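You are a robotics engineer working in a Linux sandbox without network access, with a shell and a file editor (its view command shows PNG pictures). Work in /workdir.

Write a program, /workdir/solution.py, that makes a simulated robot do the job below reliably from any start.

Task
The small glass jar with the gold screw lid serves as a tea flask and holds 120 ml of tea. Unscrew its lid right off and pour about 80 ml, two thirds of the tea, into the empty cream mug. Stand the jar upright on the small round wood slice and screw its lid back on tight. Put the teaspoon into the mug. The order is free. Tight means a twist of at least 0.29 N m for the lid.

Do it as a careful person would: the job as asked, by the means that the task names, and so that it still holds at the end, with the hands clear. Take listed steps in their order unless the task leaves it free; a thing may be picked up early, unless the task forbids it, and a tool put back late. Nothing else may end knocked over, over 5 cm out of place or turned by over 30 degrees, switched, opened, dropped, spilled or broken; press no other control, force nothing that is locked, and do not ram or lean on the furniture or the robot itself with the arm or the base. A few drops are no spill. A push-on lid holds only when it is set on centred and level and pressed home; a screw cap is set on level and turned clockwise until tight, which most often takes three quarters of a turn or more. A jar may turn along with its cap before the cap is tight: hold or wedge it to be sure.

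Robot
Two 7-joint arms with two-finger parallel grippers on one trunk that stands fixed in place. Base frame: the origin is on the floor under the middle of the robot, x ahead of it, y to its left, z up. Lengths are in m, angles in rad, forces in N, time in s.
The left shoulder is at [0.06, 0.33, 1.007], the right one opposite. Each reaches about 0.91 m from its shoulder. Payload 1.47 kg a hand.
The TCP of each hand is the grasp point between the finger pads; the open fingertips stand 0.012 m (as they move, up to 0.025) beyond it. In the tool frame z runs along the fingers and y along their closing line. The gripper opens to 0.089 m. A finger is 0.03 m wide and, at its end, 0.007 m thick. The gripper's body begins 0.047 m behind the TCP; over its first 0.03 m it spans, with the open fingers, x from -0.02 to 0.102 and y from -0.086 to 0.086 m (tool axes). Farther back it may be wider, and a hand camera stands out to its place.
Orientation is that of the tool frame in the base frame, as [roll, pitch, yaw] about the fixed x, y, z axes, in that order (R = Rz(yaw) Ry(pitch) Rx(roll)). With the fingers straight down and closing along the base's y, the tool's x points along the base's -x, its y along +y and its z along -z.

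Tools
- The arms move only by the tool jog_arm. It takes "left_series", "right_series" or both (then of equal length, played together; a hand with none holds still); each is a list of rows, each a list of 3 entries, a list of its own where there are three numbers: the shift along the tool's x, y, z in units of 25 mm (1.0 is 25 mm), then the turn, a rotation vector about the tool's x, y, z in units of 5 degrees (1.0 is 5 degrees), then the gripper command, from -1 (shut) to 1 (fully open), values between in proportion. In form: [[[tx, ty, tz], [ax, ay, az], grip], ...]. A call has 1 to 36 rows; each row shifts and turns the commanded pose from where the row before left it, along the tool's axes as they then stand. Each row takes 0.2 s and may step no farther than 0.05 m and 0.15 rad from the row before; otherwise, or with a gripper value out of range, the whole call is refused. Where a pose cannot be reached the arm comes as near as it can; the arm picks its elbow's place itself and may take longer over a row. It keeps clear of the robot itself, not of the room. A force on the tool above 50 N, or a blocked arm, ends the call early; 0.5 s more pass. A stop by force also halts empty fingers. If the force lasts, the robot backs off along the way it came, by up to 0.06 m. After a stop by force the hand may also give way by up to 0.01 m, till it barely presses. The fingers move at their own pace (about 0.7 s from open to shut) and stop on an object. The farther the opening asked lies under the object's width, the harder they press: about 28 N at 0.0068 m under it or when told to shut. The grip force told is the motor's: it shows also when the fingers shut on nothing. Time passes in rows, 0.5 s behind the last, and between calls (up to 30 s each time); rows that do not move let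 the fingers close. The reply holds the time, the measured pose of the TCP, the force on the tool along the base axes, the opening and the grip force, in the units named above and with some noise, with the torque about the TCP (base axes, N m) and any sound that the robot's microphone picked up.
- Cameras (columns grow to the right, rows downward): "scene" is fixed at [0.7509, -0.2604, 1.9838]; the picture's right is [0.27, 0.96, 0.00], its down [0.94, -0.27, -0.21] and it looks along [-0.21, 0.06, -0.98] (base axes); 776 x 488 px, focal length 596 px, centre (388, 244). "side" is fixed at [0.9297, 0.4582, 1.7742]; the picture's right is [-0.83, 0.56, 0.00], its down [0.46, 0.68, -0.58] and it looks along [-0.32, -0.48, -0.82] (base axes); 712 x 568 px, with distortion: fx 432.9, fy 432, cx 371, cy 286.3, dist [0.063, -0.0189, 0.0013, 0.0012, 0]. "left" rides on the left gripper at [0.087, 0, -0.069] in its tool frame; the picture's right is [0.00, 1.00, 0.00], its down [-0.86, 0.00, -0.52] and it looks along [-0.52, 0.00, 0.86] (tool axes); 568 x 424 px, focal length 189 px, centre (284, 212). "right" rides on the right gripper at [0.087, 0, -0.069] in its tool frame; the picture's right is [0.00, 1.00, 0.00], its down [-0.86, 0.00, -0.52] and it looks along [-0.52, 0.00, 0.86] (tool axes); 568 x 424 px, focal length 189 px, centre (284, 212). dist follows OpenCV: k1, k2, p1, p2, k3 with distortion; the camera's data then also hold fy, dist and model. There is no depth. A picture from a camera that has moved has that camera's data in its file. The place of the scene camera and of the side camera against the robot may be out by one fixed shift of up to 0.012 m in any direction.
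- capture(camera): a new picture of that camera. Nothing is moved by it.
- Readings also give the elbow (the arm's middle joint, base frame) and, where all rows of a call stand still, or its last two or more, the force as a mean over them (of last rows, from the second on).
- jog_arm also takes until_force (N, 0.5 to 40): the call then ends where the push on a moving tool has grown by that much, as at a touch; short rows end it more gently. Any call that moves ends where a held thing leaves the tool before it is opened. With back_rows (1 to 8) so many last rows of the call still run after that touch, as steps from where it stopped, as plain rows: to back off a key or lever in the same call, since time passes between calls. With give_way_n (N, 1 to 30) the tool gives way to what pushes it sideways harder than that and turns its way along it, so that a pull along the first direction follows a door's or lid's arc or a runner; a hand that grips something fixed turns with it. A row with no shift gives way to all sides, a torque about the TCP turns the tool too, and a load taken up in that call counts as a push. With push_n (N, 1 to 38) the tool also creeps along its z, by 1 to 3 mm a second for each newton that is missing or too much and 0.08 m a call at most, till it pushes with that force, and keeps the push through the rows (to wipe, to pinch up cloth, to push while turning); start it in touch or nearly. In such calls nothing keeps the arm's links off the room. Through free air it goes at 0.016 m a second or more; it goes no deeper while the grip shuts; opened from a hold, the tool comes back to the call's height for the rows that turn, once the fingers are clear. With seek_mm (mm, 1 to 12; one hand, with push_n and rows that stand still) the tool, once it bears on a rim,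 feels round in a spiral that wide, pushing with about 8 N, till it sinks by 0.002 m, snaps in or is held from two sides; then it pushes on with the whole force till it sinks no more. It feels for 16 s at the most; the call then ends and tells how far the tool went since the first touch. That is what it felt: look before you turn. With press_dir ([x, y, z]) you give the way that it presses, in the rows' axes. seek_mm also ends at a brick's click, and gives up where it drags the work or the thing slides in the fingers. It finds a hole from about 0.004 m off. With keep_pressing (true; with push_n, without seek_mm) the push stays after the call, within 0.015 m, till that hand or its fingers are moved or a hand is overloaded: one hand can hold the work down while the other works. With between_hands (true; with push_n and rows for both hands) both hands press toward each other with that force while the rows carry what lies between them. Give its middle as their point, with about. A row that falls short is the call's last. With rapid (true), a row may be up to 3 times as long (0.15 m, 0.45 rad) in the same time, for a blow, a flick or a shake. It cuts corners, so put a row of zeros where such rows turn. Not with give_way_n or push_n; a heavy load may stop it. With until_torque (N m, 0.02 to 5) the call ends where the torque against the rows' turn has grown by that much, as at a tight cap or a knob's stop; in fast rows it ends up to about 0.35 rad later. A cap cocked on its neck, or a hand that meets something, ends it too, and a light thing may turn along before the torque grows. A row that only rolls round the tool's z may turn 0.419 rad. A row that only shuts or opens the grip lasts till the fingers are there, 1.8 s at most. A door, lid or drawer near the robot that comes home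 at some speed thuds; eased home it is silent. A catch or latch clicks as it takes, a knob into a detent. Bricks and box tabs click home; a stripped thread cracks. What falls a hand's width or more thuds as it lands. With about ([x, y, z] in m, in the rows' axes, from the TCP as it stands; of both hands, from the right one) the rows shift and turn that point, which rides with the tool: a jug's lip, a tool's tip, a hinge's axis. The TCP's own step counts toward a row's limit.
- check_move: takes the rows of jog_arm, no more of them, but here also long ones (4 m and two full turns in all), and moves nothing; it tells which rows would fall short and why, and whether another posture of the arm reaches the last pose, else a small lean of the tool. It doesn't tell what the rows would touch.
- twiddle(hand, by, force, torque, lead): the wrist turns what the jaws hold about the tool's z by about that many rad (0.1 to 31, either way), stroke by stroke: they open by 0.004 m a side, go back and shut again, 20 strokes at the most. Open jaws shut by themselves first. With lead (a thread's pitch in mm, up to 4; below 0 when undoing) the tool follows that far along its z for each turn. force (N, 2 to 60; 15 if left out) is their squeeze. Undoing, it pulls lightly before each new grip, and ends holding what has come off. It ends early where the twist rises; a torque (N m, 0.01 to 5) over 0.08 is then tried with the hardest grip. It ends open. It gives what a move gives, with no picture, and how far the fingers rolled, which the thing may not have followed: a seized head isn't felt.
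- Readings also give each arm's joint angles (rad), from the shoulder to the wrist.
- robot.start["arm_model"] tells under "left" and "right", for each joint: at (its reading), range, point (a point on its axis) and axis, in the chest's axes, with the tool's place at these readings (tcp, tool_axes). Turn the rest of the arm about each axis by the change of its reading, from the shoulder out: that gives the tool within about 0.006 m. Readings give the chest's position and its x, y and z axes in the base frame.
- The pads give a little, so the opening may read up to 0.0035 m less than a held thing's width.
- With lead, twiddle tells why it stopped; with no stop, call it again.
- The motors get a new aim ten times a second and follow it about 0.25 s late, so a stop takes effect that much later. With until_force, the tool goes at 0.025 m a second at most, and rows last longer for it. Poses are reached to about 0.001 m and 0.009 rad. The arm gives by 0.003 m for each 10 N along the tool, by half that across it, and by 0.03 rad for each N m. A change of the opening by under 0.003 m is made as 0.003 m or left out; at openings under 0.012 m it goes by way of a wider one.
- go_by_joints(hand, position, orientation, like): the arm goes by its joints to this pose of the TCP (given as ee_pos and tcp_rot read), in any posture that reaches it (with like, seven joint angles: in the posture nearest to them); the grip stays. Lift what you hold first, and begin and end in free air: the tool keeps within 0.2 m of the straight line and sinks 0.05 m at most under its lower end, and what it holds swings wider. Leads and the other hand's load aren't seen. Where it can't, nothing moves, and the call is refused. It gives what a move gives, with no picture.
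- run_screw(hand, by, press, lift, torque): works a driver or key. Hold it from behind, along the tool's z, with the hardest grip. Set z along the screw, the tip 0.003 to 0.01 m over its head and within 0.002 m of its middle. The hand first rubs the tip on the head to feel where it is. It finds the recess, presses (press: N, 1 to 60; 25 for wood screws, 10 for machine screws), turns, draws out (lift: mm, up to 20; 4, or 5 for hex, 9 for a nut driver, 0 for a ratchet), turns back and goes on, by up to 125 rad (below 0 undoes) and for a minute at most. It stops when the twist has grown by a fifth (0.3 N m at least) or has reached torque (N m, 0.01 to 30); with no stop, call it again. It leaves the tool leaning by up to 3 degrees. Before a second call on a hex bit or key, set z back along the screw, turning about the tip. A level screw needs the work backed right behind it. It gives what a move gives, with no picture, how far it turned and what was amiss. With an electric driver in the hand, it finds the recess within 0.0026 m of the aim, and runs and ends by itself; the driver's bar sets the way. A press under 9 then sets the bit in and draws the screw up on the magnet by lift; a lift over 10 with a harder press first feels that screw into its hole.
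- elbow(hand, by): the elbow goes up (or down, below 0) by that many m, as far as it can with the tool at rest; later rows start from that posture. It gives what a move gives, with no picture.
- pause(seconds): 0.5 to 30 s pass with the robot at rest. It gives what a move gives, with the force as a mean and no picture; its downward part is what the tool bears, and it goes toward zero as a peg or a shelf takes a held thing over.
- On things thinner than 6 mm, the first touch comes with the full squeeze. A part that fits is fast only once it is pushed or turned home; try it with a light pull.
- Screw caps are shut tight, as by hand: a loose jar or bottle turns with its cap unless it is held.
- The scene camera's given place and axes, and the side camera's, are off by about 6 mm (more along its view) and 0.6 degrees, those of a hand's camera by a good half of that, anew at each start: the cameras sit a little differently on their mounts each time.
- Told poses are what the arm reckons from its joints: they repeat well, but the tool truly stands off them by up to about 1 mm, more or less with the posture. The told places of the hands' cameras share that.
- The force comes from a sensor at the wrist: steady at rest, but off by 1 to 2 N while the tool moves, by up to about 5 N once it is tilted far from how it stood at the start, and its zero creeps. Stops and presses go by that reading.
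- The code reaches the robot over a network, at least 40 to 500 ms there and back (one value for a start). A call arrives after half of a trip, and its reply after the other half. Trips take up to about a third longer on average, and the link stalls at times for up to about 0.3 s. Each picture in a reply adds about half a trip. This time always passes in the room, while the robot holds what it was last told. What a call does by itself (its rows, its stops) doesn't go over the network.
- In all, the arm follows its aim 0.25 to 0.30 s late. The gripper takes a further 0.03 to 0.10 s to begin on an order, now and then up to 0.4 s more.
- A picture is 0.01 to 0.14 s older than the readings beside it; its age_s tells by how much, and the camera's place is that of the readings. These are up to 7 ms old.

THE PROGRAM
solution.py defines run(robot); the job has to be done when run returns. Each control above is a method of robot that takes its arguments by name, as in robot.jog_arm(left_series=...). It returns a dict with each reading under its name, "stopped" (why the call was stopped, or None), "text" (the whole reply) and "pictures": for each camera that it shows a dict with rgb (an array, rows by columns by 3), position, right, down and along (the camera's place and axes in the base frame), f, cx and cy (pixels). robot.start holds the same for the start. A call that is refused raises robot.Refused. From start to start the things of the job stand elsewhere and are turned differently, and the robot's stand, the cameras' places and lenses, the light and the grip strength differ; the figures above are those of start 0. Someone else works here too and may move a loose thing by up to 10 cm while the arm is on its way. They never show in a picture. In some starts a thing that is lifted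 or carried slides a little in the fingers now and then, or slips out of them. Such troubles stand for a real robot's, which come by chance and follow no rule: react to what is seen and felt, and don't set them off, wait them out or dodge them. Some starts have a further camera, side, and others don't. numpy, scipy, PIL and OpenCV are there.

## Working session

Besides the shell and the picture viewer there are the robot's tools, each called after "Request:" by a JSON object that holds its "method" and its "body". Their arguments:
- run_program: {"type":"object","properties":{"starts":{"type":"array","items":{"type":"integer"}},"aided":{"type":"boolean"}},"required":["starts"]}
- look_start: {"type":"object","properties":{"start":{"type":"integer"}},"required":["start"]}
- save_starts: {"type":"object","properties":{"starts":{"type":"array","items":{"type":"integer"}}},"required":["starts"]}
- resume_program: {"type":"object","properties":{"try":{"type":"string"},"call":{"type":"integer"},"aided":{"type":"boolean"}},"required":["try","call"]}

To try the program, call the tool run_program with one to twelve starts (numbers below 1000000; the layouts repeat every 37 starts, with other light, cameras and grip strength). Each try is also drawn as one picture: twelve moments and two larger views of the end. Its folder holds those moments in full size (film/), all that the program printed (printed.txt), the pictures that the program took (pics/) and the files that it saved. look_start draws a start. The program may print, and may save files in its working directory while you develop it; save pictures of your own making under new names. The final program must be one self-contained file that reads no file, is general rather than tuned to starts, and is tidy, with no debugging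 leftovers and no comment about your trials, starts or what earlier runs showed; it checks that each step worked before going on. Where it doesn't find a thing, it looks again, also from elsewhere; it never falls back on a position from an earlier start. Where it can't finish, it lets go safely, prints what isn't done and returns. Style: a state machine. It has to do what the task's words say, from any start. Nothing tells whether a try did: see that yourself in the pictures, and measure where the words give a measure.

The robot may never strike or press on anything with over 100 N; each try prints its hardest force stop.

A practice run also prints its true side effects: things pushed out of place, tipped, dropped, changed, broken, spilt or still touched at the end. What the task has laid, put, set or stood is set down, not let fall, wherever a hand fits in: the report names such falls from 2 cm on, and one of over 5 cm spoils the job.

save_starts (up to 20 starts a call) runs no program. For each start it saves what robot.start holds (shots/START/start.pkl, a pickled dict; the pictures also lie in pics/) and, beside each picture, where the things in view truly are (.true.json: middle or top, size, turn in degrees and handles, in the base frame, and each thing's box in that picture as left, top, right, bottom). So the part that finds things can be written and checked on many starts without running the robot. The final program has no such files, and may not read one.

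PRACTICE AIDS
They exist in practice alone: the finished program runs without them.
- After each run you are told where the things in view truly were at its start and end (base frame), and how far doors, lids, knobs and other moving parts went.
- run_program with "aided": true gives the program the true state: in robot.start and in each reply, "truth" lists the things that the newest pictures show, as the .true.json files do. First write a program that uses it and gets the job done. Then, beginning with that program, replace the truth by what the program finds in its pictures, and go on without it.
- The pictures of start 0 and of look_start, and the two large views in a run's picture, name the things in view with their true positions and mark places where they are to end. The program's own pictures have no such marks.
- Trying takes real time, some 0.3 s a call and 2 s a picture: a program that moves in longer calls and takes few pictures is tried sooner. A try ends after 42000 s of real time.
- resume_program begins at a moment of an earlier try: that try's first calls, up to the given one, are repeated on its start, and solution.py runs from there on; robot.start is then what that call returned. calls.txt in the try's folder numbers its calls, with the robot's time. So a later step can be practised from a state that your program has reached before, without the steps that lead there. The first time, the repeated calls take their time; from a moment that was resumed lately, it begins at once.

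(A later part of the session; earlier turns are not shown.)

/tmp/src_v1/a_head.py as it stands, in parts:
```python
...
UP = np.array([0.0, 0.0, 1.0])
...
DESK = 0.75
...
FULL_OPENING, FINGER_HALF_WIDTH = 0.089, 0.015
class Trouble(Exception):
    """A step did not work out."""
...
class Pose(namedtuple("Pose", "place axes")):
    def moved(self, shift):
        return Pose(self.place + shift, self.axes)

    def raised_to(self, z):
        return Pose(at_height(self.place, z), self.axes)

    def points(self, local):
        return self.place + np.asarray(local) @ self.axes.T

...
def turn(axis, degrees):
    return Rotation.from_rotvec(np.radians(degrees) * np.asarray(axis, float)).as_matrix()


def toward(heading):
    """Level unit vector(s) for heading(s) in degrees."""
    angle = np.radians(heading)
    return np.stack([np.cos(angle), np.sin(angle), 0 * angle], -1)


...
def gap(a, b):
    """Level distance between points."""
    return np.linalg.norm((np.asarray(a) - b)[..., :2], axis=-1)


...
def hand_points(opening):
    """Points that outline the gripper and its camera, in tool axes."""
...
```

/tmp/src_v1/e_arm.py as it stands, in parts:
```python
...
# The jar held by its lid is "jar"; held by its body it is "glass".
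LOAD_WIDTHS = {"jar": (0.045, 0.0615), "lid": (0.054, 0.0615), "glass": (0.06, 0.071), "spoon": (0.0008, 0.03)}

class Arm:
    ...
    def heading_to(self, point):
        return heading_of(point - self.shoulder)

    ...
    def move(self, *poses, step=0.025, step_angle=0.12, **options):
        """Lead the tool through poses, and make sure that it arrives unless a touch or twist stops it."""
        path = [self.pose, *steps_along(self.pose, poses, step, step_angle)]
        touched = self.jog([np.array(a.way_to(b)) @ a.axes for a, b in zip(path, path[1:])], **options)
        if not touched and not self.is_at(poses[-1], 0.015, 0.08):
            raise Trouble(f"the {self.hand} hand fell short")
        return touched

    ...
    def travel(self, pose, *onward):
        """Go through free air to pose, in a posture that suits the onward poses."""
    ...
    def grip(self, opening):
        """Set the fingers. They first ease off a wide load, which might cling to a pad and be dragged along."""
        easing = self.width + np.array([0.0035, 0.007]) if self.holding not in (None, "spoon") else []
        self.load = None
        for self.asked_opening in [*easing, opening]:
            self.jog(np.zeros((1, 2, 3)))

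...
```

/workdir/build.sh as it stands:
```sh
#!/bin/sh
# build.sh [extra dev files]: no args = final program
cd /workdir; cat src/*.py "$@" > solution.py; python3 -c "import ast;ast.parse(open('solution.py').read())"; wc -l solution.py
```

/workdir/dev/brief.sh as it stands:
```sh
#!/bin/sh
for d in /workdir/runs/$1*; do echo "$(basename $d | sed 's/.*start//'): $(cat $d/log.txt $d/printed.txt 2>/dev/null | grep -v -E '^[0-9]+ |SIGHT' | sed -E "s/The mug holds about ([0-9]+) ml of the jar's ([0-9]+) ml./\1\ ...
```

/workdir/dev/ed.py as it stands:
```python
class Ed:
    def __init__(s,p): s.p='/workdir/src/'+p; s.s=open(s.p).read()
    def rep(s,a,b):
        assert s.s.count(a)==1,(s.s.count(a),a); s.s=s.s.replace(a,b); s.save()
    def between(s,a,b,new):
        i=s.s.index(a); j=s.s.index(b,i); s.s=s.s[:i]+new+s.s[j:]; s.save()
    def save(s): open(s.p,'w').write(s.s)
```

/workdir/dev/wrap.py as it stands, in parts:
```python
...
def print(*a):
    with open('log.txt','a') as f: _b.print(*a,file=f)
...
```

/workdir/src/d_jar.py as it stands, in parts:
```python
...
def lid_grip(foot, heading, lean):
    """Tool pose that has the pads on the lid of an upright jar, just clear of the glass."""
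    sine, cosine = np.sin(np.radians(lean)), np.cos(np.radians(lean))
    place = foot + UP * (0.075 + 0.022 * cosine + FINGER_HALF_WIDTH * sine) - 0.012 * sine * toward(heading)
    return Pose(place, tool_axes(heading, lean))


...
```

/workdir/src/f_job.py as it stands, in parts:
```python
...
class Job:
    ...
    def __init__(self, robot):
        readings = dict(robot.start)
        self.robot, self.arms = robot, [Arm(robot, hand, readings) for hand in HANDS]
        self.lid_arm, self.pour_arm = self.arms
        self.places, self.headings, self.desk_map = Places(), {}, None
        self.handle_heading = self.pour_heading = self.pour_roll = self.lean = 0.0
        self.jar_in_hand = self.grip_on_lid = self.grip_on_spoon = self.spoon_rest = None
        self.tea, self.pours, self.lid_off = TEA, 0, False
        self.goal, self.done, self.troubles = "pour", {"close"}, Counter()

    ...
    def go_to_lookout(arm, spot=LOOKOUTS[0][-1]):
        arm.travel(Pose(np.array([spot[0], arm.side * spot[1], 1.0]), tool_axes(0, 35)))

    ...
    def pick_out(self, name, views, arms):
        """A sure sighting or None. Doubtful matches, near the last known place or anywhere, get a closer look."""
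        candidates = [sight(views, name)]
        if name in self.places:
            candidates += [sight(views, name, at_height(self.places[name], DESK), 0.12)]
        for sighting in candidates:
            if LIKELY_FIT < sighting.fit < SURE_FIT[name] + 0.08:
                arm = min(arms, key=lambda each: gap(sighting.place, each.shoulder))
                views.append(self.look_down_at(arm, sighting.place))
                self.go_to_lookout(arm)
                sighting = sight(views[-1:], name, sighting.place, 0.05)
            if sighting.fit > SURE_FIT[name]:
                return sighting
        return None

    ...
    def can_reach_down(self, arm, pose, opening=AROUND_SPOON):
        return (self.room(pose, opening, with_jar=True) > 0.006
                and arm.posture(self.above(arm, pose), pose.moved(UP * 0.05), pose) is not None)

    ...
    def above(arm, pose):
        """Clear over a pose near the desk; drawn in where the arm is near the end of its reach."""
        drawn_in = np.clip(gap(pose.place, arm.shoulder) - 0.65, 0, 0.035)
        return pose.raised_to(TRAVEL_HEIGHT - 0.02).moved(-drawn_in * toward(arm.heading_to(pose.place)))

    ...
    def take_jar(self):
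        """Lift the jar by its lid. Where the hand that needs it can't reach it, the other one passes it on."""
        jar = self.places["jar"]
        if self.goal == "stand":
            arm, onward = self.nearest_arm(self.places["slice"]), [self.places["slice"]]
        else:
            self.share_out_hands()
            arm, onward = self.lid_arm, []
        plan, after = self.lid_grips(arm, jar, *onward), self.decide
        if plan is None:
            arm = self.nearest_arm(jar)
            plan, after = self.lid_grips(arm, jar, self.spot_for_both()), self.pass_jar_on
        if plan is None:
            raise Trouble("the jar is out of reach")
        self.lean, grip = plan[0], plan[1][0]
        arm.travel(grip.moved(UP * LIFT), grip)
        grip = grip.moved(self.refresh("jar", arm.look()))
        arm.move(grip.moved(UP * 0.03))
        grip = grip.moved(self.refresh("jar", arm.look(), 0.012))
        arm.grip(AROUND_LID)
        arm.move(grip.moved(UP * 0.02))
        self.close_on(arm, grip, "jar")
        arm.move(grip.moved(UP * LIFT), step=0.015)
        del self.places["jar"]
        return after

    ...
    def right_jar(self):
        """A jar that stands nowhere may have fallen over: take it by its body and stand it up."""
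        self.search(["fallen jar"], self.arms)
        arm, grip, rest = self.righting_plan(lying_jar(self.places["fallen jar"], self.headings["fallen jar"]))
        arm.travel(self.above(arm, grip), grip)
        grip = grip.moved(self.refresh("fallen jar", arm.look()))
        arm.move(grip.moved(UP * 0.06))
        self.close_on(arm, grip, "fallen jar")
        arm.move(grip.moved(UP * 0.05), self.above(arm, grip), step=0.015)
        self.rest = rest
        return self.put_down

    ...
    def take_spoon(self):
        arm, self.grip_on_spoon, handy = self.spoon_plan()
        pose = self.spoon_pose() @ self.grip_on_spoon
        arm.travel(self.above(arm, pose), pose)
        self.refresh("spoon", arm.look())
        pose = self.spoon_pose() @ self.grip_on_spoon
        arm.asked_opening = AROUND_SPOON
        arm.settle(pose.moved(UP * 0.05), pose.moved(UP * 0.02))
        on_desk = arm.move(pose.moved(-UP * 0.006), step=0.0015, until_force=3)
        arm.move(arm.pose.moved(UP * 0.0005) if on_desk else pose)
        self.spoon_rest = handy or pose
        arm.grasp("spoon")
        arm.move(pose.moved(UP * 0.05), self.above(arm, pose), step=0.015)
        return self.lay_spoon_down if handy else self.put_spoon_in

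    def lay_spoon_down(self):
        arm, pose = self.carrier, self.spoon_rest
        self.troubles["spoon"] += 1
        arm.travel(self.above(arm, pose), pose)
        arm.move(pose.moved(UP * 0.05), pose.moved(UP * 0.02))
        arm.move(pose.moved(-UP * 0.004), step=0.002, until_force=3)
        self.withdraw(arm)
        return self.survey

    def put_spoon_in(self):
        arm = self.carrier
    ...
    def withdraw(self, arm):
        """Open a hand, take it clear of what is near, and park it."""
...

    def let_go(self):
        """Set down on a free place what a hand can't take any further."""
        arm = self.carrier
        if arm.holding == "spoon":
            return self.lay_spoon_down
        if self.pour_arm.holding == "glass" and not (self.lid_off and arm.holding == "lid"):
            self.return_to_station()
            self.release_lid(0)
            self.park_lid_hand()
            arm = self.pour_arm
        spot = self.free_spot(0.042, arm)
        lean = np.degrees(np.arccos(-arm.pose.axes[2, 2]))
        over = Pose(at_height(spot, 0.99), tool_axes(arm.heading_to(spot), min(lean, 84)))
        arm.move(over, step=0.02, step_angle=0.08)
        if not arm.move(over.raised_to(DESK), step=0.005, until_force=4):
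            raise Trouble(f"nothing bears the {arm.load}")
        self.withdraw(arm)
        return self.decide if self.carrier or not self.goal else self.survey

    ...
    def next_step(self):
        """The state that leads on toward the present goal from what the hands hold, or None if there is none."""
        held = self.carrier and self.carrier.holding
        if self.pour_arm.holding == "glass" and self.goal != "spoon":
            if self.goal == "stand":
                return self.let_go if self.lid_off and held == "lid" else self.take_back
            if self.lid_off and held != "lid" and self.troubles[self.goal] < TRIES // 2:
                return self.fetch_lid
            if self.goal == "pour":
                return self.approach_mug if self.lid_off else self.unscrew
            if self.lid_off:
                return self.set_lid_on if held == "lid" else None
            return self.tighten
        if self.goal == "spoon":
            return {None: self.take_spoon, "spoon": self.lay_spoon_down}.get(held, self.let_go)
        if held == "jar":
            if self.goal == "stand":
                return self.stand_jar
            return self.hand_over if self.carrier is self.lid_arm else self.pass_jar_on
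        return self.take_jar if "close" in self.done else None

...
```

```bash
cd /workdir && python3 - <<'E'
exec(open('dev/ed.py').read())
e=Ed('f_job.py')
e.rep('''    def lay_spoon_down(self):
        arm, pose = self.carrier, self.spoon_rest
        self.troubles["spoon"] += 1
        arm.travel(self.above(arm, pose), pose)
        arm.move(pose.moved(UP * 0.05), pose.moved(UP * 0.02))
        arm.move(pose.moved(-UP * 0.004), step=0.002, until_force=3)
        self.withdraw(arm)
        return self.survey

''','')
e.rep('''    def let_go(self):''','''    def put_down(self):
        """Put the spoon or the fallen jar where it was planned to rest, to be taken anew."""
        arm, pose = self.carrier, self.rest
        self.troubles[self.goal] += 1
        arm.travel(self.above(arm, pose), pose)
        arm.move(pose.moved(UP * 0.05), pose.moved(UP * 0.025))
        arm.move(pose.moved(-UP * 0.01), step=0.002, until_force=3)
        self.withdraw(arm)
        return self.survey

    def let_go(self):''')
e.rep('''        if arm.holding == "spoon":
            return self.lay_spoon_down''','''        if arm.holding in ("spoon", "fallen jar"):
            return self.put_down''')
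e.rep('''        if self.goal == "spoon":
            return {None: self.take_spoon, "spoon": self.lay_spoon_down}.get(held, self.let_go)
''','''        if self.goal == "spoon" or held == "fallen jar":
            return self.let_go if held else self.take_spoon
''')
e.rep('''        jar = self.places["jar"]
        if self.goal == "stand":''','''        jar = self.places.get("jar")
        if jar is None:
            return self.right_jar
        if self.goal == "stand":''')
e.rep('''        arm, grip, rest = self.righting_plan''','''        arm, grip, self.rest = self.righting_plan''')
e.rep('''        self.rest = rest
''','''        self.go_to_lookout(arm)
''')
e.s=e.s.replace('spoon_rest','rest').replace('lay_spoon_down','put_down'); e.save()
e=Ed('e_arm.py')
e.rep('''"glass": (0.06, 0.071), "spoon": (0.0008, 0.03)}''','''"glass": (0.06, 0.071), "fallen jar": (0.06, 0.071),
               "spoon": (0.0008, 0.03)}''')
E
cat > dev/x5.py <<'E'
def _hook(job):
    rng=np.random.default_rng(int(abs(job.robot.start['left_ee_pos'][0])*1e4)+int(abs(job.robot.start['pictures']['scene']['position'][0])*1e4))
    orig=job.take_jar
    def take_jar():
        job.take_jar=second
        orig(); arm=job.carrier
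        pts,bare=job.desk_map
        ok=(bare>0.06)&(gap(pts,job.places['mug'])>0.16)&(gap(pts,arm.shoulder)<0.8)&(pts[:,0]>0.66)
        g=lid_grip(np.zeros(3),0,job.lean)
        for _ in range(500):
            p=rng.choice(pts[ok]); h=rng.uniform(0,360)
            pose=Pose(p-0.05*toward(h)+UP*0.033,turn(toward(h+90),52)@turn(UP,arm.heading_to(p)+rng.uniform(-90,90)))@g
            if abs(pose.axes[2,1])<0.25 and job.can_reach_down(arm,pose,0.089) and pose.points(hand_points(0.089))[:,2].min()>DESK+0.045: break
        print('INJECT',p,h)
        arm.travel(pose.raised_to(1.0)); arm.move(pose.moved(UP*0.03)); arm.move(pose,step=0.003,until_force=4)
        arm.grip(FULL_OPENING)
        raise Trouble('INJECTED tip')
    def second():
        if 'jar' in job.places: print('UPRIGHT'); return None
        return orig()
    job.take_jar=take_jar
E
./build.sh dev/wrap.py dev/x5.py
```

```text
1590 solution.py
```

Request:
{"method": "run_program", "body": {"starts": [1,4,7,13,19,30], "aided": true}}

```text
start 1: the program ran to its end; ended at 80 s after 53 calls; force stops 0; side effects: none; picture: runs/028_start1/film.png
truly, at the start (base frame, m): button jar middle [0.615, 0.116, 0.794], turned -146.0 degrees; mug middle [0.819, 0.39, 0.797], turned 74.0 degrees; birch slice middle [0.763, -0.063, 0.754], turned -125.0 degrees; teaspoon middle [0.645, 0.276, 0.757], turned 169.0 degrees; lid middle [0.615, 0.116, 0.834], turned -146.0 degrees
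truly, at the end (base frame, m): button jar middle [0.832, -0.207, 0.794], turned 156.0 degrees; mug middle [0.819, 0.39, 0.797], turned 74.0 degrees; birch slice middle [0.763, -0.063, 0.754], turned -125.0 degrees; teaspoon middle [0.645, 0.276, 0.757], turned 169.0 degrees; bead dish middle [0.705, -0.271, 0.77], turned -90.0 degrees; lid middle [0.832, -0.207, 0.834], turned 156.0 degrees; plywood plaque middle [0.83, 0.61, 0.752], turned -87.0 degrees
truly, parts that move: planner back cover turns from 0 (shut) to 190 (open) degrees: 184.8 at the start, 184.8 to 184.8 on the way, 184.8 at the end; planner front cover turns from -2 (shut) to 190 (open) degrees: 184.8 at the start, 184.8 to 184.8 on the way, 184.8 at the end

start 4: the program ran to its end; ended at 87 s after 53 calls; force stops 0; side effects: none; picture: runs/028_start4/film.png
truly, at the start (base frame, m): button jar middle [0.799, -0.181, 0.794], turned 17.0 degrees; mug middle [0.644, 0.176, 0.797], turned 105.0 degrees; birch slice middle [0.742, 0.254, 0.754], turned 85.0 degrees; teaspoon middle [0.722, 0.345, 0.757], turned -5.0 degrees
truly, at the end (base frame, m): button jar middle [0.691, -0.104, 0.794], turned 87.0 degrees; mug middle [0.644, 0.176, 0.797], turned 105.0 degrees; birch slice middle [0.742, 0.254, 0.754], turned 85.0 degrees; teaspoon middle [0.722, 0.345, 0.757], turned -5.0 degrees; bead dish middle [0.705, -0.343, 0.77], turned -90.0 degrees; lid middle [0.691, -0.104, 0.834], turned 87.0 degrees; plywood plaque middle [0.83, 0.56, 0.752], turned -87.0 degrees
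truly, parts that move: planner back cover turns from 0 (shut) to 190 (open) degrees: 184.8 at the start, 184.8 to 184.8 on the way, 184.8 at the end; planner front cover turns from -2 (shut) to 190 (open) degrees: 184.8 at the start, 184.8 to 184.8 on the way, 184.8 at the end

start 7: the program ran to its end; ended at 310 s after 169 calls; force stops 0; side effects: none; picture: runs/028_start7/film.png
truly, at the start (base frame, m): button jar middle [0.761, -0.448, 0.794], turned -103.0 degrees; mug middle [0.68, -0.122, 0.797], turned -163.0 degrees; birch slice middle [0.74, -0.312, 0.754], turned 41.0 degrees; teaspoon middle [0.582, 0.165, 0.757], turned -166.0 degrees
truly, at the end (base frame, m): button jar middle [0.738, -0.314, 0.802], turned -89.0 degrees; mug middle [0.68, -0.122, 0.797], turned -163.0 degrees; birch slice middle [0.74, -0.312, 0.754], turned 41.0 degrees; teaspoon middle [0.714, -0.126, 0.82], turned 143.0 degrees; lid middle [0.738, -0.314, 0.842], turned -44.0 degrees; bead dish middle [0.655, -0.631, 0.77], turned -90.0 degrees; plywood plaque middle [0.78, 0.51, 0.752], turned -87.0 degrees
truly, parts that move: planner front cover turns from -2 (shut) to 190 (open) degrees: 184.8 at the start, 184.8 to 184.8 on the way, 184.8 at the end; planner back cover turns from 0 (shut) to 190 (open) degrees: 184.8 at the start, 184.8 to 184.8 on the way, 184.8 at the end

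start 13: the program ran to its end; ended at 81 s after 53 calls; force stops 0; side effects: none; picture: runs/028_start13/film.png
truly, at the start (base frame, m): button jar middle [0.677, 0.035, 0.794], turned 135.0 degrees; mug middle [0.768, 0.306, 0.797], turned 6.0 degrees; birch slice middle [0.8, -0.145, 0.754], turned -17.0 degrees; teaspoon middle [0.643, 0.454, 0.757], turned 164.0 degrees; lid middle [0.677, 0.035, 0.834], turned 135.0 degrees
truly, at the end (base frame, m): button jar middle [0.791, -0.242, 0.794], turned 96.0 degrees; mug middle [0.768, 0.306, 0.797], turned 6.0 degrees; birch slice middle [0.8, -0.145, 0.754], turned -17.0 degrees; teaspoon middle [0.643, 0.454, 0.757], turned 164.0 degrees; bead dish middle [0.705, -0.385, 0.77], turned -90.0 degrees; lid middle [0.791, -0.242, 0.834], turned 96.0 degrees; plywood plaque middle [0.83, 0.56, 0.752], turned -87.0 degrees; plywood gift tag middle [0.826, 0.665, 0.752], turned -109.0 degrees
truly, parts that move: planner front cover turns from -2 (shut) to 190 (open) degrees: 184.8 at the start, 184.8 to 184.8 on the way, 184.8 at the end; planner back cover turns from 0 (shut) to 190 (open) degrees: 184.8 at the start, 184.8 to 184.8 on the way, 184.8 at the end

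start 19: the program ran to its end; ended at 80 s after 53 calls; force stops 0; side effects: none; picture: runs/028_start19/film.png
truly, at the start (base frame, m): button jar middle [0.754, -0.412, 0.794], turned 135.0 degrees; mug middle [0.691, -0.059, 0.797], turned 156.0 degrees; birch slice middle [0.707, -0.234, 0.754], turned -1.0 degrees; teaspoon middle [0.648, 0.163, 0.757], turned 14.0 degrees
truly, at the end (base frame, m): button jar middle [0.725, -0.309, 0.794], turned 155.0 degrees; mug middle [0.691, -0.059, 0.797], turned 156.0 degrees; birch slice middle [0.707, -0.234, 0.754], turned -1.0 degrees; teaspoon middle [0.648, 0.163, 0.757], turned 14.0 degrees; lid middle [0.725, -0.309, 0.834], turned 155.0 degrees; bead dish middle [0.705, -0.58, 0.77], turned -90.0 degrees; plywood plaque middle [0.83, 0.56, 0.752], turned -87.0 degrees; plywood gift tag middle [0.826, 0.665, 0.752], turned -109.0 degrees
truly, parts that move: planner back cover turns from 0 (shut) to 190 (open) degrees: 184.8 at the start, 184.8 to 184.8 on the way, 184.8 at the end

start 30: the program ran to its end; ended at 94 s after 53 calls; force stops 0; side effects: none; picture: runs/028_start30/film.png
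truly, at the start (base frame, m): button jar middle [0.659, -0.271, 0.794], turned -130.0 degrees; mug middle [0.651, -0.008, 0.797], turned 117.0 degrees; birch slice middle [0.798, -0.174, 0.754], turned 80.0 degrees; teaspoon middle [0.757, 0.418, 0.757], turned 71.0 degrees; lid middle [0.659, -0.271, 0.834], turned -130.0 degrees
truly, at the end (base frame, m): button jar middle [0.702, -0.123, 0.794], turned -60.0 degrees; mug middle [0.651, -0.008, 0.797], turned 117.0 degrees; birch slice middle [0.798, -0.174, 0.754], turned 80.0 degrees; teaspoon middle [0.757, 0.418, 0.757], turned 71.0 degrees; bead dish middle [0.705, -0.543, 0.77], turned -90.0 degrees; lid middle [0.702, -0.123, 0.834], turned -60.0 degrees; plywood plaque middle [0.83, 0.61, 0.752], turned -87.0 degrees
truly, parts that move: planner back cover turns from 0 (shut) to 190 (open) degrees: 184.8 at the start, 184.8 to 184.8 on the way, 184.8 at the end
```

```bash
cd /workdir; dev/brief.sh 028; grep -A8 INJECT runs/028_start1/log.txt | cut -c1-170 | head -12; sed -i 's/UP\*0.033,turn(toward(h+90),52)/UP*0.04,turn(toward(h+90),74)/; s/>DESK+0.045/>DESK+0.022/; s/p-0.05\*toward(h)/p-0.04*toward(h)/' dev/x5.py; ./build.sh dev/wrap.py dev/x5.py
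```

```text
1: INJECT [ 0.785 -0.185  0.75 ] 154.64091398874638|take_jar: INJECTED tip|UPRIGHT|Not done: pouring two thirds of the tea into the mug; standing the jar on the wood slice; putting the teaspoon into the mug.| 
13: INJECT [ 0.735 -0.24   0.75 ] 173.60502288992024|take_jar: INJECTED tip|UPRIGHT|Not done: pouring two thirds of the tea into the mug; standing the jar on the wood slice; putting the teaspoon into the mug.| 
19: INJECT [ 0.675 -0.325  0.75 ] 199.39247822303582|take_jar: INJECTED tip|UPRIGHT|Not done: pouring two thirds of the tea into the mug; standing the jar on the wood slice; putting the teaspoon into the mug.| 
30: INJECT [ 0.705 -0.18   0.75 ] 268.45742893627596|take_jar: INJECTED tip|UPRIGHT|Not done: pouring two thirds of the tea into the mug; standing the jar on the wood slice; putting the teaspoon into the mug.| 
4: INJECT [ 0.695 -0.16   0.75 ] 272.055453304379|take_jar: INJECTED tip|UPRIGHT|Not done: pouring two thirds of the tea into the mug; standing the jar on the wood slice; putting the teaspoon into the mug.| 
7: INJECT [ 0.79 -0.58  0.75] 149.64747982737546|take_jar: a place is out of the right hand's reach|76/123ml|0.52Nm|take_spoon: the left hand has missed the spoon|DONE| 
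INJECT [ 0.785 -0.185  0.75 ] 154.64091398874638
30 [48] 44.2 ? go_ r 0  [0.7582, -0.1725, 1.0] [2.943, -1.068, -0.194] F [-0.3, 1.0, -3.1] T [-0.03, 0.04, -0.12] w 0.0573 27.3 q [0.36, 0.46, -0.02, 1.66, -1.44, 0.66, 1
31 [52] 46.0 ? jog r 6  [0.7584, -0.1722, 0.8727] [2.953, -1.075, -0.202] F [-0.2, 0.9, -3.2] T [-0.03, 0.04, -0.1] w 0.0573 27.8 q [0.41, 0.67, -0.07, 1.66, -1.7, 0.64, 
32 [57] 48.9 ? jog r 11 {'until_force': 4} [0.7585, -0.1734, 0.8424] [2.937, -1.068, -0.19] F [-0.6, 0.7, -2.9] T [-0.01, 0.04, -0.07] w 0.0573 27.6 q [0.41, 0.73, -0.08,
33 [59] 49.9 ? jog r 1  [0.7586, -0.1731, 0.8428] [2.939, -1.068, -0.19] F [-0.7, 0.9, -0.7] T [-0.08, -0.14, -0.09] w 0.0605 0.1 q [0.41, 0.73, -0.08, 1.64, -1.74, 0.64,
34 [60] 50.7 ? jog r 1  [0.7585, -0.1731, 0.8426] [2.939, -1.068, -0.19] F [-0.5, 0.7, -0.4] T [-0.06, -0.1, -0.08] w 0.0644 0.1 q [0.41, 0.73, -0.08, 1.64, -1.74, 0.64, 
35 [61] 52.2 ? jog r 1  [0.7585, -0.1732, 0.8426] [2.939, -1.068, -0.19] F [-0.7, 0.9, -0.6] T [-0.08, -0.13, -0.08] w 0.0889 0.1 q [0.41, 0.73, -0.08, 1.64, -1.74, 0.64,
Trouble in take_jar: INJECTED tip
36 [62] 53.8 recover jog l 1  [0.5598, 0.4203, 0.9999] [3.14, -0.614, -0.002] F [0.6, -0.1, 0.0] T [0.02, 0.05, 0.01] w 0.0889 0.1 q [-0.22, -0.22, 0.03, 2.43, 0.35, 0.35
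37 [63] 54.6 recover jog l 1  [0.5599, 0.4202, 0.9999] [3.14, -0.614, -0.002] F [0.6, -0.1, 0.2] T [0.02, 0.08, 0.01] w 0.0889 0.0 q [-0.22, -0.22, 0.03, 2.43, 0.35, 0.35
38 [64] 55.5 recover go_ l 0  [0.5598, 0.4202, 0.9999] [3.14, -0.614, -0.002] F [0.4, -0.1, 0.0] T [0.01, 0.04, 0.0] w 0.0889 0.1 q [-0.22, -0.22, 0.03, 2.43, 0.35, 0.35,
39 [64] 56.3 recover jog r 1  [0.7585, -0.1731, 0.8426] [2.939, -1.068, -0.19] F [-0.5, 0.6, -0.4] T [-0.05, -0.1, -0.07] w 0.0889 0.1 q [0.41, 0.73, -0.08, 1.64, -1.74, 
1590 solution.py
```

```bash
cd /workdir && grep -B12 -A3 'missed the spoon' runs/028_start7/log.txt | sed -E 's/ q \[[^]]*\]//' | cut -c1-230; echo ...; grep 'take_spoon' runs/028_start7/log.txt | tail -9 | sed -E 's/ q \[[^]]*\]//' | cut -c1-230; grep -c 'missed the spoon' runs/02[0-8]*/log.txt | grep -v ':0'
```

```text
122 [499] 223.0 stand_jar go_ r 0  [0.653, -0.3157, 0.9598] [-3.138, -0.527, 0.023] F [-0.1, -0.1, 0.1] T [-0.02, -0.01, 0.05] w 0.0888 0.1 
123 LOOK stand_jar right button jar [0.738, -0.314, 0.802] t0 y-89.0 lid [0.738, -0.314, 0.842] t0 y-44.0 teaspoon [0.582, 0.165, 0.757] t0 y-166.0
124 [502] 225.0 stand_jar go_ r 0  [0.5599, -0.42, 1.0001] [-3.14, -0.608, -0.002] F [0.1, 0.0, -0.1] T [-0.03, 0.01, 0.06] w 0.0888 0.1 
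   SIGHT stand_jar jar fit 0.88 [0.736, -0.314] err [-2.0, -0.1]
   SIGHT stand_jar slice fit 0.07 [0.597, -0.193] err [-143.4, 119.3]
125 [506] 227.9 take_spoon go_ l 0  [0.6057, 0.1737, 0.9401] [-3.14, -0.002, 0.26] F [-0.3, 0.4, -0.2] T [-0.06, -0.04, -0.01] w 0.0872 0.1 
126 LOOK take_spoon left button jar [0.738, -0.314, 0.802] t0 y-89.0 lid [0.738, -0.314, 0.842] t0 y-44.0 teaspoon [0.582, 0.165, 0.757] t0 y-166.0
   SIGHT take_spoon spoon fit 0.82 [0.584, 0.167] err [2.0, 2.0] 1
127 [513] 230.9 take_spoon jog l 7  [0.6042, 0.1721, 0.7944] [-3.14, -0.002, 0.26] F [-0.1, 0.3, 0.2] T [-0.04, -0.02, 0.0] w 0.022 0.1 
128 [520] 234.9 take_spoon jog l 18 {'until_force': 3} [0.6038, 0.1724, 0.7752] [3.136, 0.0, 0.269] F [-0.4, 0.4, 0.3] T [-0.03, -0.04, 0.0] w 0.022 0.1 STOP stopped in row 16 (left hand): the force on the tool changed by as muc
129 [522] 235.9 take_spoon jog l 1  [0.6037, 0.1725, 0.7752] [3.135, 0.0, 0.269] F [-0.3, 0.4, -0.2] T [-0.04, -0.05, 0.01] w 0.022 0.1 
130 [524] 237.1 take_spoon jog l 1  [0.6039, 0.1725, 0.7752] [3.136, 0.008, 0.269] F [-0.3, 0.2, -0.1] T [-0.03, -0.04, 0.0] w 0.0 23.0 
Trouble in take_spoon: the left hand has missed the spoon
131 [526] 238.3 recover jog l 1  [0.6039, 0.1724, 0.7754] [3.136, 0.008, 0.269] F [-0.1, 0.1, 0.0] T [-0.04, -0.02, -0.01] w 0.02 0.1 
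132 [530] 241.4 recover jog l 11  [0.6034, 0.1725, 0.9409] [3.136, 0.008, 0.269] F [-0.2, 0.2, -0.3] T [-0.03, -0.03, 0.0] w 0.02 0.0 
133 [533] 243.0 recover jog l 1  [0.6034, 0.1725, 0.9408] [3.136, 0.008, 0.269] F [-0.2, 0.3, -0.1] T [-0.05, -0.02, 0.0] w 0.0888 0.1 
...
152 [581] 274.5 take_spoon go_ l 0  [0.6317, 0.0884, 0.9396] [3.14, 0.002, -0.157] F [-0.3, 0.7, -0.2] T [-0.09, -0.03, -0.01] w 0.0888 0.1 
153 LOOK take_spoon left button jar [0.738, -0.314, 0.802] t0 y-89.0 lid [0.738, -0.314, 0.842] t0 y-44.0 teaspoon [0.61, 0.089, 0.757] t13 y169.0
   SIGHT take_spoon spoon fit 0.91 [0.611, 0.092] err [1.0, 3.0] 0
154 [587] 278.4 take_spoon jog l 7  [0.6321, 0.0879, 0.7955] [-3.138, -0.002, -0.183] F [-0.1, 0.5, -0.1] T [-0.08, -0.02, 0.0] w 0.0216 0.1 
155 [588] 279.4 take_spoon jog l 1  [0.6321, 0.0882, 0.7945] [-3.138, -0.002, -0.183] F [-0.1, 0.4, -0.1] T [-0.06, -0.01, 0.01] w 0.0216 0.1 
156 [593] 283.3 take_spoon jog l 18 {'until_force': 3} [0.6312, 0.0877, 0.7753] [3.136, -0.002, -0.183] F [-0.2, 0.4, -0.2] T [-0.07, -0.05, 0.0] w 0.0216 0.0 STOP stopped in row 16 (left hand): the force on the tool changed by as
157 [595] 284.3 take_spoon jog l 1  [0.6312, 0.0878, 0.7754] [3.136, -0.002, -0.183] F [0.0, 0.3, 0.0] T [-0.07, -0.01, 0.01] w 0.0216 0.1 
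158 [596] 285.4 take_spoon jog l 1  [0.6316, 0.0877, 0.7757] [3.133, 0.005, -0.183] F [-0.3, 0.3, -0.3] T [-0.05, -0.05, -0.01] w 0.008 27.8 
159 [602] 288.6 take_spoon jog l 12  [0.6315, 0.0876, 0.94] [3.141, 0.004, -0.183] F [-0.1, 0.4, -0.8] T [-0.07, -0.03, -0.01] w 0.008 28.3 
runs/020_start36/log.txt:1
runs/020_start68/log.txt:1
runs/024_start28/log.txt:1
runs/024_start30/log.txt:1
runs/025_start33/log.txt:1
runs/028_start7/log.txt:1
```

Request:
{"method": "run_program", "body": {"starts": [1,4,13,19], "aided": true}}

```text
start 1: the program ran to its end; ended at 260 s after 144 calls; force stops 0; side effects: none; picture: runs/029_start1/film.png
truly, at the start (base frame, m): button jar middle [0.615, 0.116, 0.794], turned -146.0 degrees; mug middle [0.819, 0.39, 0.797], turned 74.0 degrees; birch slice middle [0.763, -0.063, 0.754], turned -125.0 degrees; teaspoon middle [0.645, 0.276, 0.757], turned 169.0 degrees; lid middle [0.615, 0.116, 0.834], turned -146.0 degrees
truly, at the end (base frame, m): button jar middle [0.763, -0.065, 0.802], turned -176.0 degrees; mug middle [0.819, 0.39, 0.797], turned 74.0 degrees; birch slice middle [0.763, -0.063, 0.754], turned -125.0 degrees; teaspoon middle [0.832, 0.372, 0.819], turned -178.0 degrees; bead dish middle [0.705, -0.271, 0.77], turned -90.0 degrees; plywood plaque middle [0.83, 0.61, 0.752], turned -87.0 degrees; lid middle [0.763, -0.065, 0.842], turned -133.0 degrees
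truly, parts that move: planner back cover turns from 0 (shut) to 190 (open) degrees: 184.8 at the start, 184.8 to 184.8 on the way, 184.8 at the end; planner front cover turns from -2 (shut) to 190 (open) degrees: 184.8 at the start, 184.8 to 184.8 on the way, 184.8 at the end

start 4: the program ran to its end; ended at 186 s after 106 calls; force stops 0; side effects: none; picture: runs/029_start4/film.png
truly, at the start (base frame, m): button jar middle [0.799, -0.181, 0.794], turned 17.0 degrees; mug middle [0.644, 0.176, 0.797], turned 105.0 degrees; birch slice middle [0.742, 0.254, 0.754], turned 85.0 degrees; teaspoon middle [0.722, 0.345, 0.757], turned -5.0 degrees
truly, at the end (base frame, m): button jar middle [0.657, 0.471, 0.794], turned -151.0 degrees; mug middle [0.644, 0.176, 0.797], turned 105.0 degrees; birch slice middle [0.742, 0.254, 0.754], turned 85.0 degrees; teaspoon middle [0.722, 0.345, 0.757], turned -5.0 degrees; lid middle [0.657, 0.471, 0.834], turned -151.0 degrees; bead dish middle [0.705, -0.343, 0.77], turned -90.0 degrees; plywood plaque middle [0.83, 0.56, 0.752], turned -87.0 degrees
truly, parts that move: planner back cover turns from 0 (shut) to 190 (open) degrees: 184.8 at the start, 184.8 to 184.8 on the way, 184.8 at the end; planner front cover turns from -2 (shut) to 190 (open) degrees: 184.8 at the start, 184.8 to 184.8 on the way, 184.8 at the end

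start 13: the program ran to its end; ended at 381 s after 226 calls; force stops 0; side effects: none; picture: runs/029_start13/film.png
truly, at the start (base frame, m): button jar middle [0.677, 0.035, 0.794], turned 135.0 degrees; mug middle [0.768, 0.306, 0.797], turned 6.0 degrees; birch slice middle [0.8, -0.145, 0.754], turned -17.0 degrees; teaspoon middle [0.643, 0.454, 0.757], turned 164.0 degrees; lid middle [0.677, 0.035, 0.834], turned 135.0 degrees
truly, at the end (base frame, m): button jar middle [0.631, 0.225, 0.794], turned -176.0 degrees; mug middle [0.768, 0.306, 0.797], turned 6.0 degrees; birch slice middle [0.8, -0.145, 0.754], turned -17.0 degrees; teaspoon middle [0.766, 0.3, 0.819], turned -161.0 degrees; lid middle [0.631, 0.225, 0.836], turned 17.0 degrees; bead dish middle [0.705, -0.385, 0.77], turned -90.0 degrees; plywood plaque middle [0.83, 0.56, 0.752], turned -87.0 degrees; plywood gift tag middle [0.826, 0.665, 0.752], turned -109.0 degrees
truly, parts that move: planner front cover turns from -2 (shut) to 190 (open) degrees: 184.8 at the start, 184.8 to 184.8 on the way, 184.8 at the end; planner back cover turns from 0 (shut) to 190 (open) degrees: 184.8 at the start, 184.8 to 184.8 on the way, 184.8 at the end

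start 19: the program ran to its end; ended at 1107 s after 725 calls; force stops 0; side effects: button jar tipped; picture: runs/029_start19/film.png
truly, at the start (base frame, m): button jar middle [0.754, -0.412, 0.794], turned 135.0 degrees; mug middle [0.691, -0.059, 0.797], turned 156.0 degrees; birch slice middle [0.707, -0.234, 0.754], turned -1.0 degrees; teaspoon middle [0.648, 0.163, 0.757], turned 14.0 degrees
truly, at the end (base frame, m): button jar middle [0.73, -0.328, 0.784], turned -11.0 degrees; mug middle [0.691, -0.059, 0.797], turned 156.0 degrees; birch slice middle [0.707, -0.234, 0.754], turned -1.0 degrees; teaspoon middle [0.724, -0.076, 0.82], turned 150.0 degrees; lid middle [0.739, -0.289, 0.784], turned -11.0 degrees; bead dish middle [0.705, -0.58, 0.77], turned -90.0 degrees
truly, parts that move: planner back cover turns from 0 (shut) to 190 (open) degrees: 184.8 at the start, 184.8 to 184.8 on the way, 184.8 at the end; planner front cover turns from -2 (shut) to 190 (open) degrees: 184.8 at the start, 184.8 to 184.8 on the way, 184.8 at the end
```

```bash
cd /workdir && dev/brief.sh 029; grep -h 'fallen jar fit' runs/029_start*/log.txt | cut -c1-100 | head -30; grep -E 'right_jar|put_down' runs/029_start4/log.txt | sed -E 's/ q \[[^]]*\]//' | cut -c1-200 | tail -24
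```

```text
1: INJECT [ 0.81  -0.495  0.75 ] 18.575432505164308|take_jar: a place is out of the right hand's reach|74/122ml|84/122ml|0.51Nm|DONE| 
13: INJECT [ 0.675 -0.575  0.75 ] 167.04546094522712|take_jar: a place is out of the right hand's reach|79/122ml|0.57Nm|8x take_back: the fingers met something beside the jar|take_spoon: the spoon has slipped out of the left hand|Not done: standing the jar on the wood slice.| let_go 
19: take_jar: the jar has slipped out of the right hand|15x right_jar: the fallen jar is not where it was|Not done: pouring two thirds of the tea into the mug; standing the jar on the wood slice.| 
4: INJECT [ 0.665 -0.105  0.75 ] 244.18226968965038|take_jar: INJECTED tip|UPRIGHT|Not done: pouring two thirds of the tea into the mug; standing the jar on the wood slice; putting the teaspoon into the mug.| 
   SIGHT right_jar fallen jar fit 0.72 [0.502, -0.57] 
   SIGHT right_jar fallen jar fit 0.00 [0.694, -0.465] 
   SIGHT right_jar fallen jar fit 0.00 [0.503, -0.614] 
   SIGHT right_jar fallen jar fit 0.74 [0.502, -0.57] 
   SIGHT right_jar fallen jar fit 0.74 [0.502, -0.57] 
   SIGHT right_jar fallen jar fit 0.00 [0.748, -0.439] 
   SIGHT right_jar fallen jar fit 0.00 [0.451, -0.691] 
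   SIGHT right_jar fallen jar fit 0.73 [0.502, -0.568] 
   SIGHT right_jar fallen jar fit 0.73 [0.502, -0.568] 
   SIGHT right_jar fallen jar fit 0.00 [0.642, -0.461] 
   SIGHT right_jar fallen jar fit 0.00 [0.452, -0.689] 
   SIGHT right_jar fallen jar fit 0.74 [0.501, -0.57] 
   SIGHT right_jar fallen jar fit 0.74 [0.501, -0.57] 
   SIGHT right_jar fallen jar fit 0.00 [0.717, -0.443] 
   SIGHT right_jar fallen jar fit 0.00 [0.438, -0.569] 
   SIGHT right_jar fallen jar fit 0.72 [0.502, -0.57] 
   SIGHT right_jar fallen jar fit 0.72 [0.502, -0.57] 
   SIGHT right_jar fallen jar fit 0.00 [0.672, -0.465] 
   SIGHT right_jar fallen jar fit 0.00 [0.479, -0.682] 
   SIGHT right_jar fallen jar fit 0.71 [0.501, -0.57] 
   SIGHT right_jar fallen jar fit 0.71 [0.501, -0.57] 
   SIGHT right_jar fallen jar fit 0.00 [0.729, -0.457] 
   SIGHT right_jar fallen jar fit 0.00 [0.449, -0.699] 
   SIGHT right_jar fallen jar fit 0.74 [0.502, -0.57] 
   SIGHT right_jar fallen jar fit 0.74 [0.502, -0.57] 
   SIGHT right_jar fallen jar fit 0.00 [0.696, -0.459] 
   SIGHT right_jar fallen jar fit 0.00 [0.459, -0.685] 
   SIGHT right_jar fallen jar fit 0.73 [0.502, -0.57] 
   SIGHT right_jar fallen jar fit 0.73 [0.502, -0.57] 
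   SIGHT right_jar fallen jar fit 0.00 [0.74, -0.46] 
73 LOOK right_jar left button jar [0.645, -0.115, 0.783] t91 y156.0 lid [0.627, -0.151, 0.782] t91 y156.0 teaspoon [0.722, 0.345, 0.757] t0 y-5.0
74 [158] 121.1 right_jar go_ r 0  [0.5599, -0.1507, 0.9996] [3.138, -0.609, -0.002] F [-0.2, 0.1, 0.1] T [-0.03, 0.01, 0.01] w 0.0888 0.0 
75 LOOK right_jar right button jar [0.645, -0.115, 0.783] t91 y156.0 lid [0.627, -0.151, 0.782] t91 y156.0 teaspoon [0.722, 0.345, 0.757] t0 y-5.0
76 [162] 124.5 right_jar go_ r 0  [0.5598, -0.4198, 1.0] [3.141, -0.612, -0.002] F [-0.2, 0.4, 0.0] T [-0.07, 0.0, -0.01] w 0.0888 0.1 
77 LOOK right_jar right button jar [0.645, -0.115, 0.783] t91 y156.0 lid [0.627, -0.151, 0.782] t91 y156.0 teaspoon [0.722, 0.345, 0.757] t0 y-5.0
   SIGHT right_jar fallen jar fit 0.77 [0.644, -0.116] 
78 [169] 129.5 right_jar go_ l 0  [0.6133, -0.0957, 0.9398] [-2.911, 0.258, -1.962] F [-0.2, -0.3, -0.5] T [0.06, -0.04, 0.02] w 0.0888 0.1 
79 LOOK right_jar left button jar [0.645, -0.115, 0.783] t91 y156.0 lid [0.627, -0.151, 0.782] t91 y156.0 teaspoon [0.722, 0.345, 0.757] t0 y-5.0
   SIGHT right_jar fallen jar fit 0.92 [0.644, -0.115] 
80 [174] 132.7 right_jar jog l 4  [0.6422, -0.117, 0.8525] [-2.908, 0.253, -1.951] F [-0.1, -0.3, -0.7] T [0.07, -0.04, 0.02] w 0.0888 0.1 
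81 [178] 136.0 right_jar jog l 13 {'until_force': 6} [0.6422, -0.1159, 0.7917] [-2.908, 0.255, -1.951] F [0.1, -0.4, -0.5] T [0.07, -0.02, 0.03] w 0.0888 0.2 
82 [179] 136.9 right_jar jog l 1  [0.6416, -0.1155, 0.7903] [-2.899, 0.255, -1.958] F [-0.4, -0.4, -0.8] T [0.09, -0.1, 0.01] w 0.0888 0.1 
83 [182] 138.7 right_jar jog l 1  [0.6417, -0.1159, 0.7915] [-2.903, 0.255, -1.958] F [-0.2, 0.0, 1.9] T [0.16, -0.07, 0.02] w 0.068 27.7 
84 [187] 141.7 right_jar jog l 11  [0.6138, -0.094, 0.9408] [-2.908, 0.253, -1.953] F [0.0, -0.3, -2.5] T [0.04, -0.01, 0.01] w 0.068 27.4 
85 [191] 144.2 right_jar go_ l 0  [0.5591, 0.42, 1.0006] [3.141, -0.613, 0.0] F [-0.3, -0.9, -2.9] T [0.12, -0.08, 0.08] w 0.0675 26.6 
86 [197] 147.4 put_down jog l 7  [0.6483, 0.4679, 0.9398] [-3.129, -1.305, 0.445] F [0.2, -0.6, -3.2] T [0.11, -0.08, 0.09] w 0.0675 26.6 
87 [201] 150.0 put_down jog l 6  [0.6481, 0.465, 0.8218] [3.138, -1.307, 0.461] F [0.2, -0.6, -3.1] T [0.11, -0.06, 0.08] w 0.0675 27.1 
88 [207] 153.9 put_down jog l 18 {'until_force': 3} [0.649, 0.4666, 0.797] [3.121, -1.313, 0.476] F [-0.2, -0.5, -0.8] T [0.11, -0.04, 0.03] w 0.0675 26.9 STOP stopped in row 16 (left hand): the force
89 [209] 155.4 put_down jog l 1  [0.649, 0.4666, 0.797] [3.121, -1.313, 0.476] F [0.0, -0.5, -0.5] T [0.11, -0.08, 0.06] w 0.0712 0.1 
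90 [210] 156.3 put_down jog l 1  [0.649, 0.4666, 0.7969] [3.121, -1.313, 0.476] F [0.1, -0.3, -0.7] T [0.11, -0.1, 0.03] w 0.0739 0.1 
91 [211] 157.4 put_down jog l 1  [0.649, 0.4666, 0.7969] [3.122, -1.313, 0.476] F [-0.2, -0.3, -0.5] T [0.1, -0.09, 0.02] w 0.0872 0.1 
92 [214] 160.9 put_down jog l 14  [0.5963, 0.4402, 0.9395] [3.12, -1.31, 0.476] F [0.2, -0.3, -0.6] T [0.11, -0.08, 0.04] w 0.0872 0.0 
93 [215] 161.9 put_down jog l 1  [0.5964, 0.4402, 0.9396] [3.12, -1.31, 0.478] F [0.1, -0.6, -0.7] T [0.13, -0.11, 0.06] w 0.0872 0.0 
94 [218] 164.5 put_down go_ l 0  [0.5601, 0.4197, 1.001] [3.14, -0.613, 0.006] F [0.2, -0.6, -0.3] T [0.09, -0.01, 0.05] w 0.0872 0.2 
```

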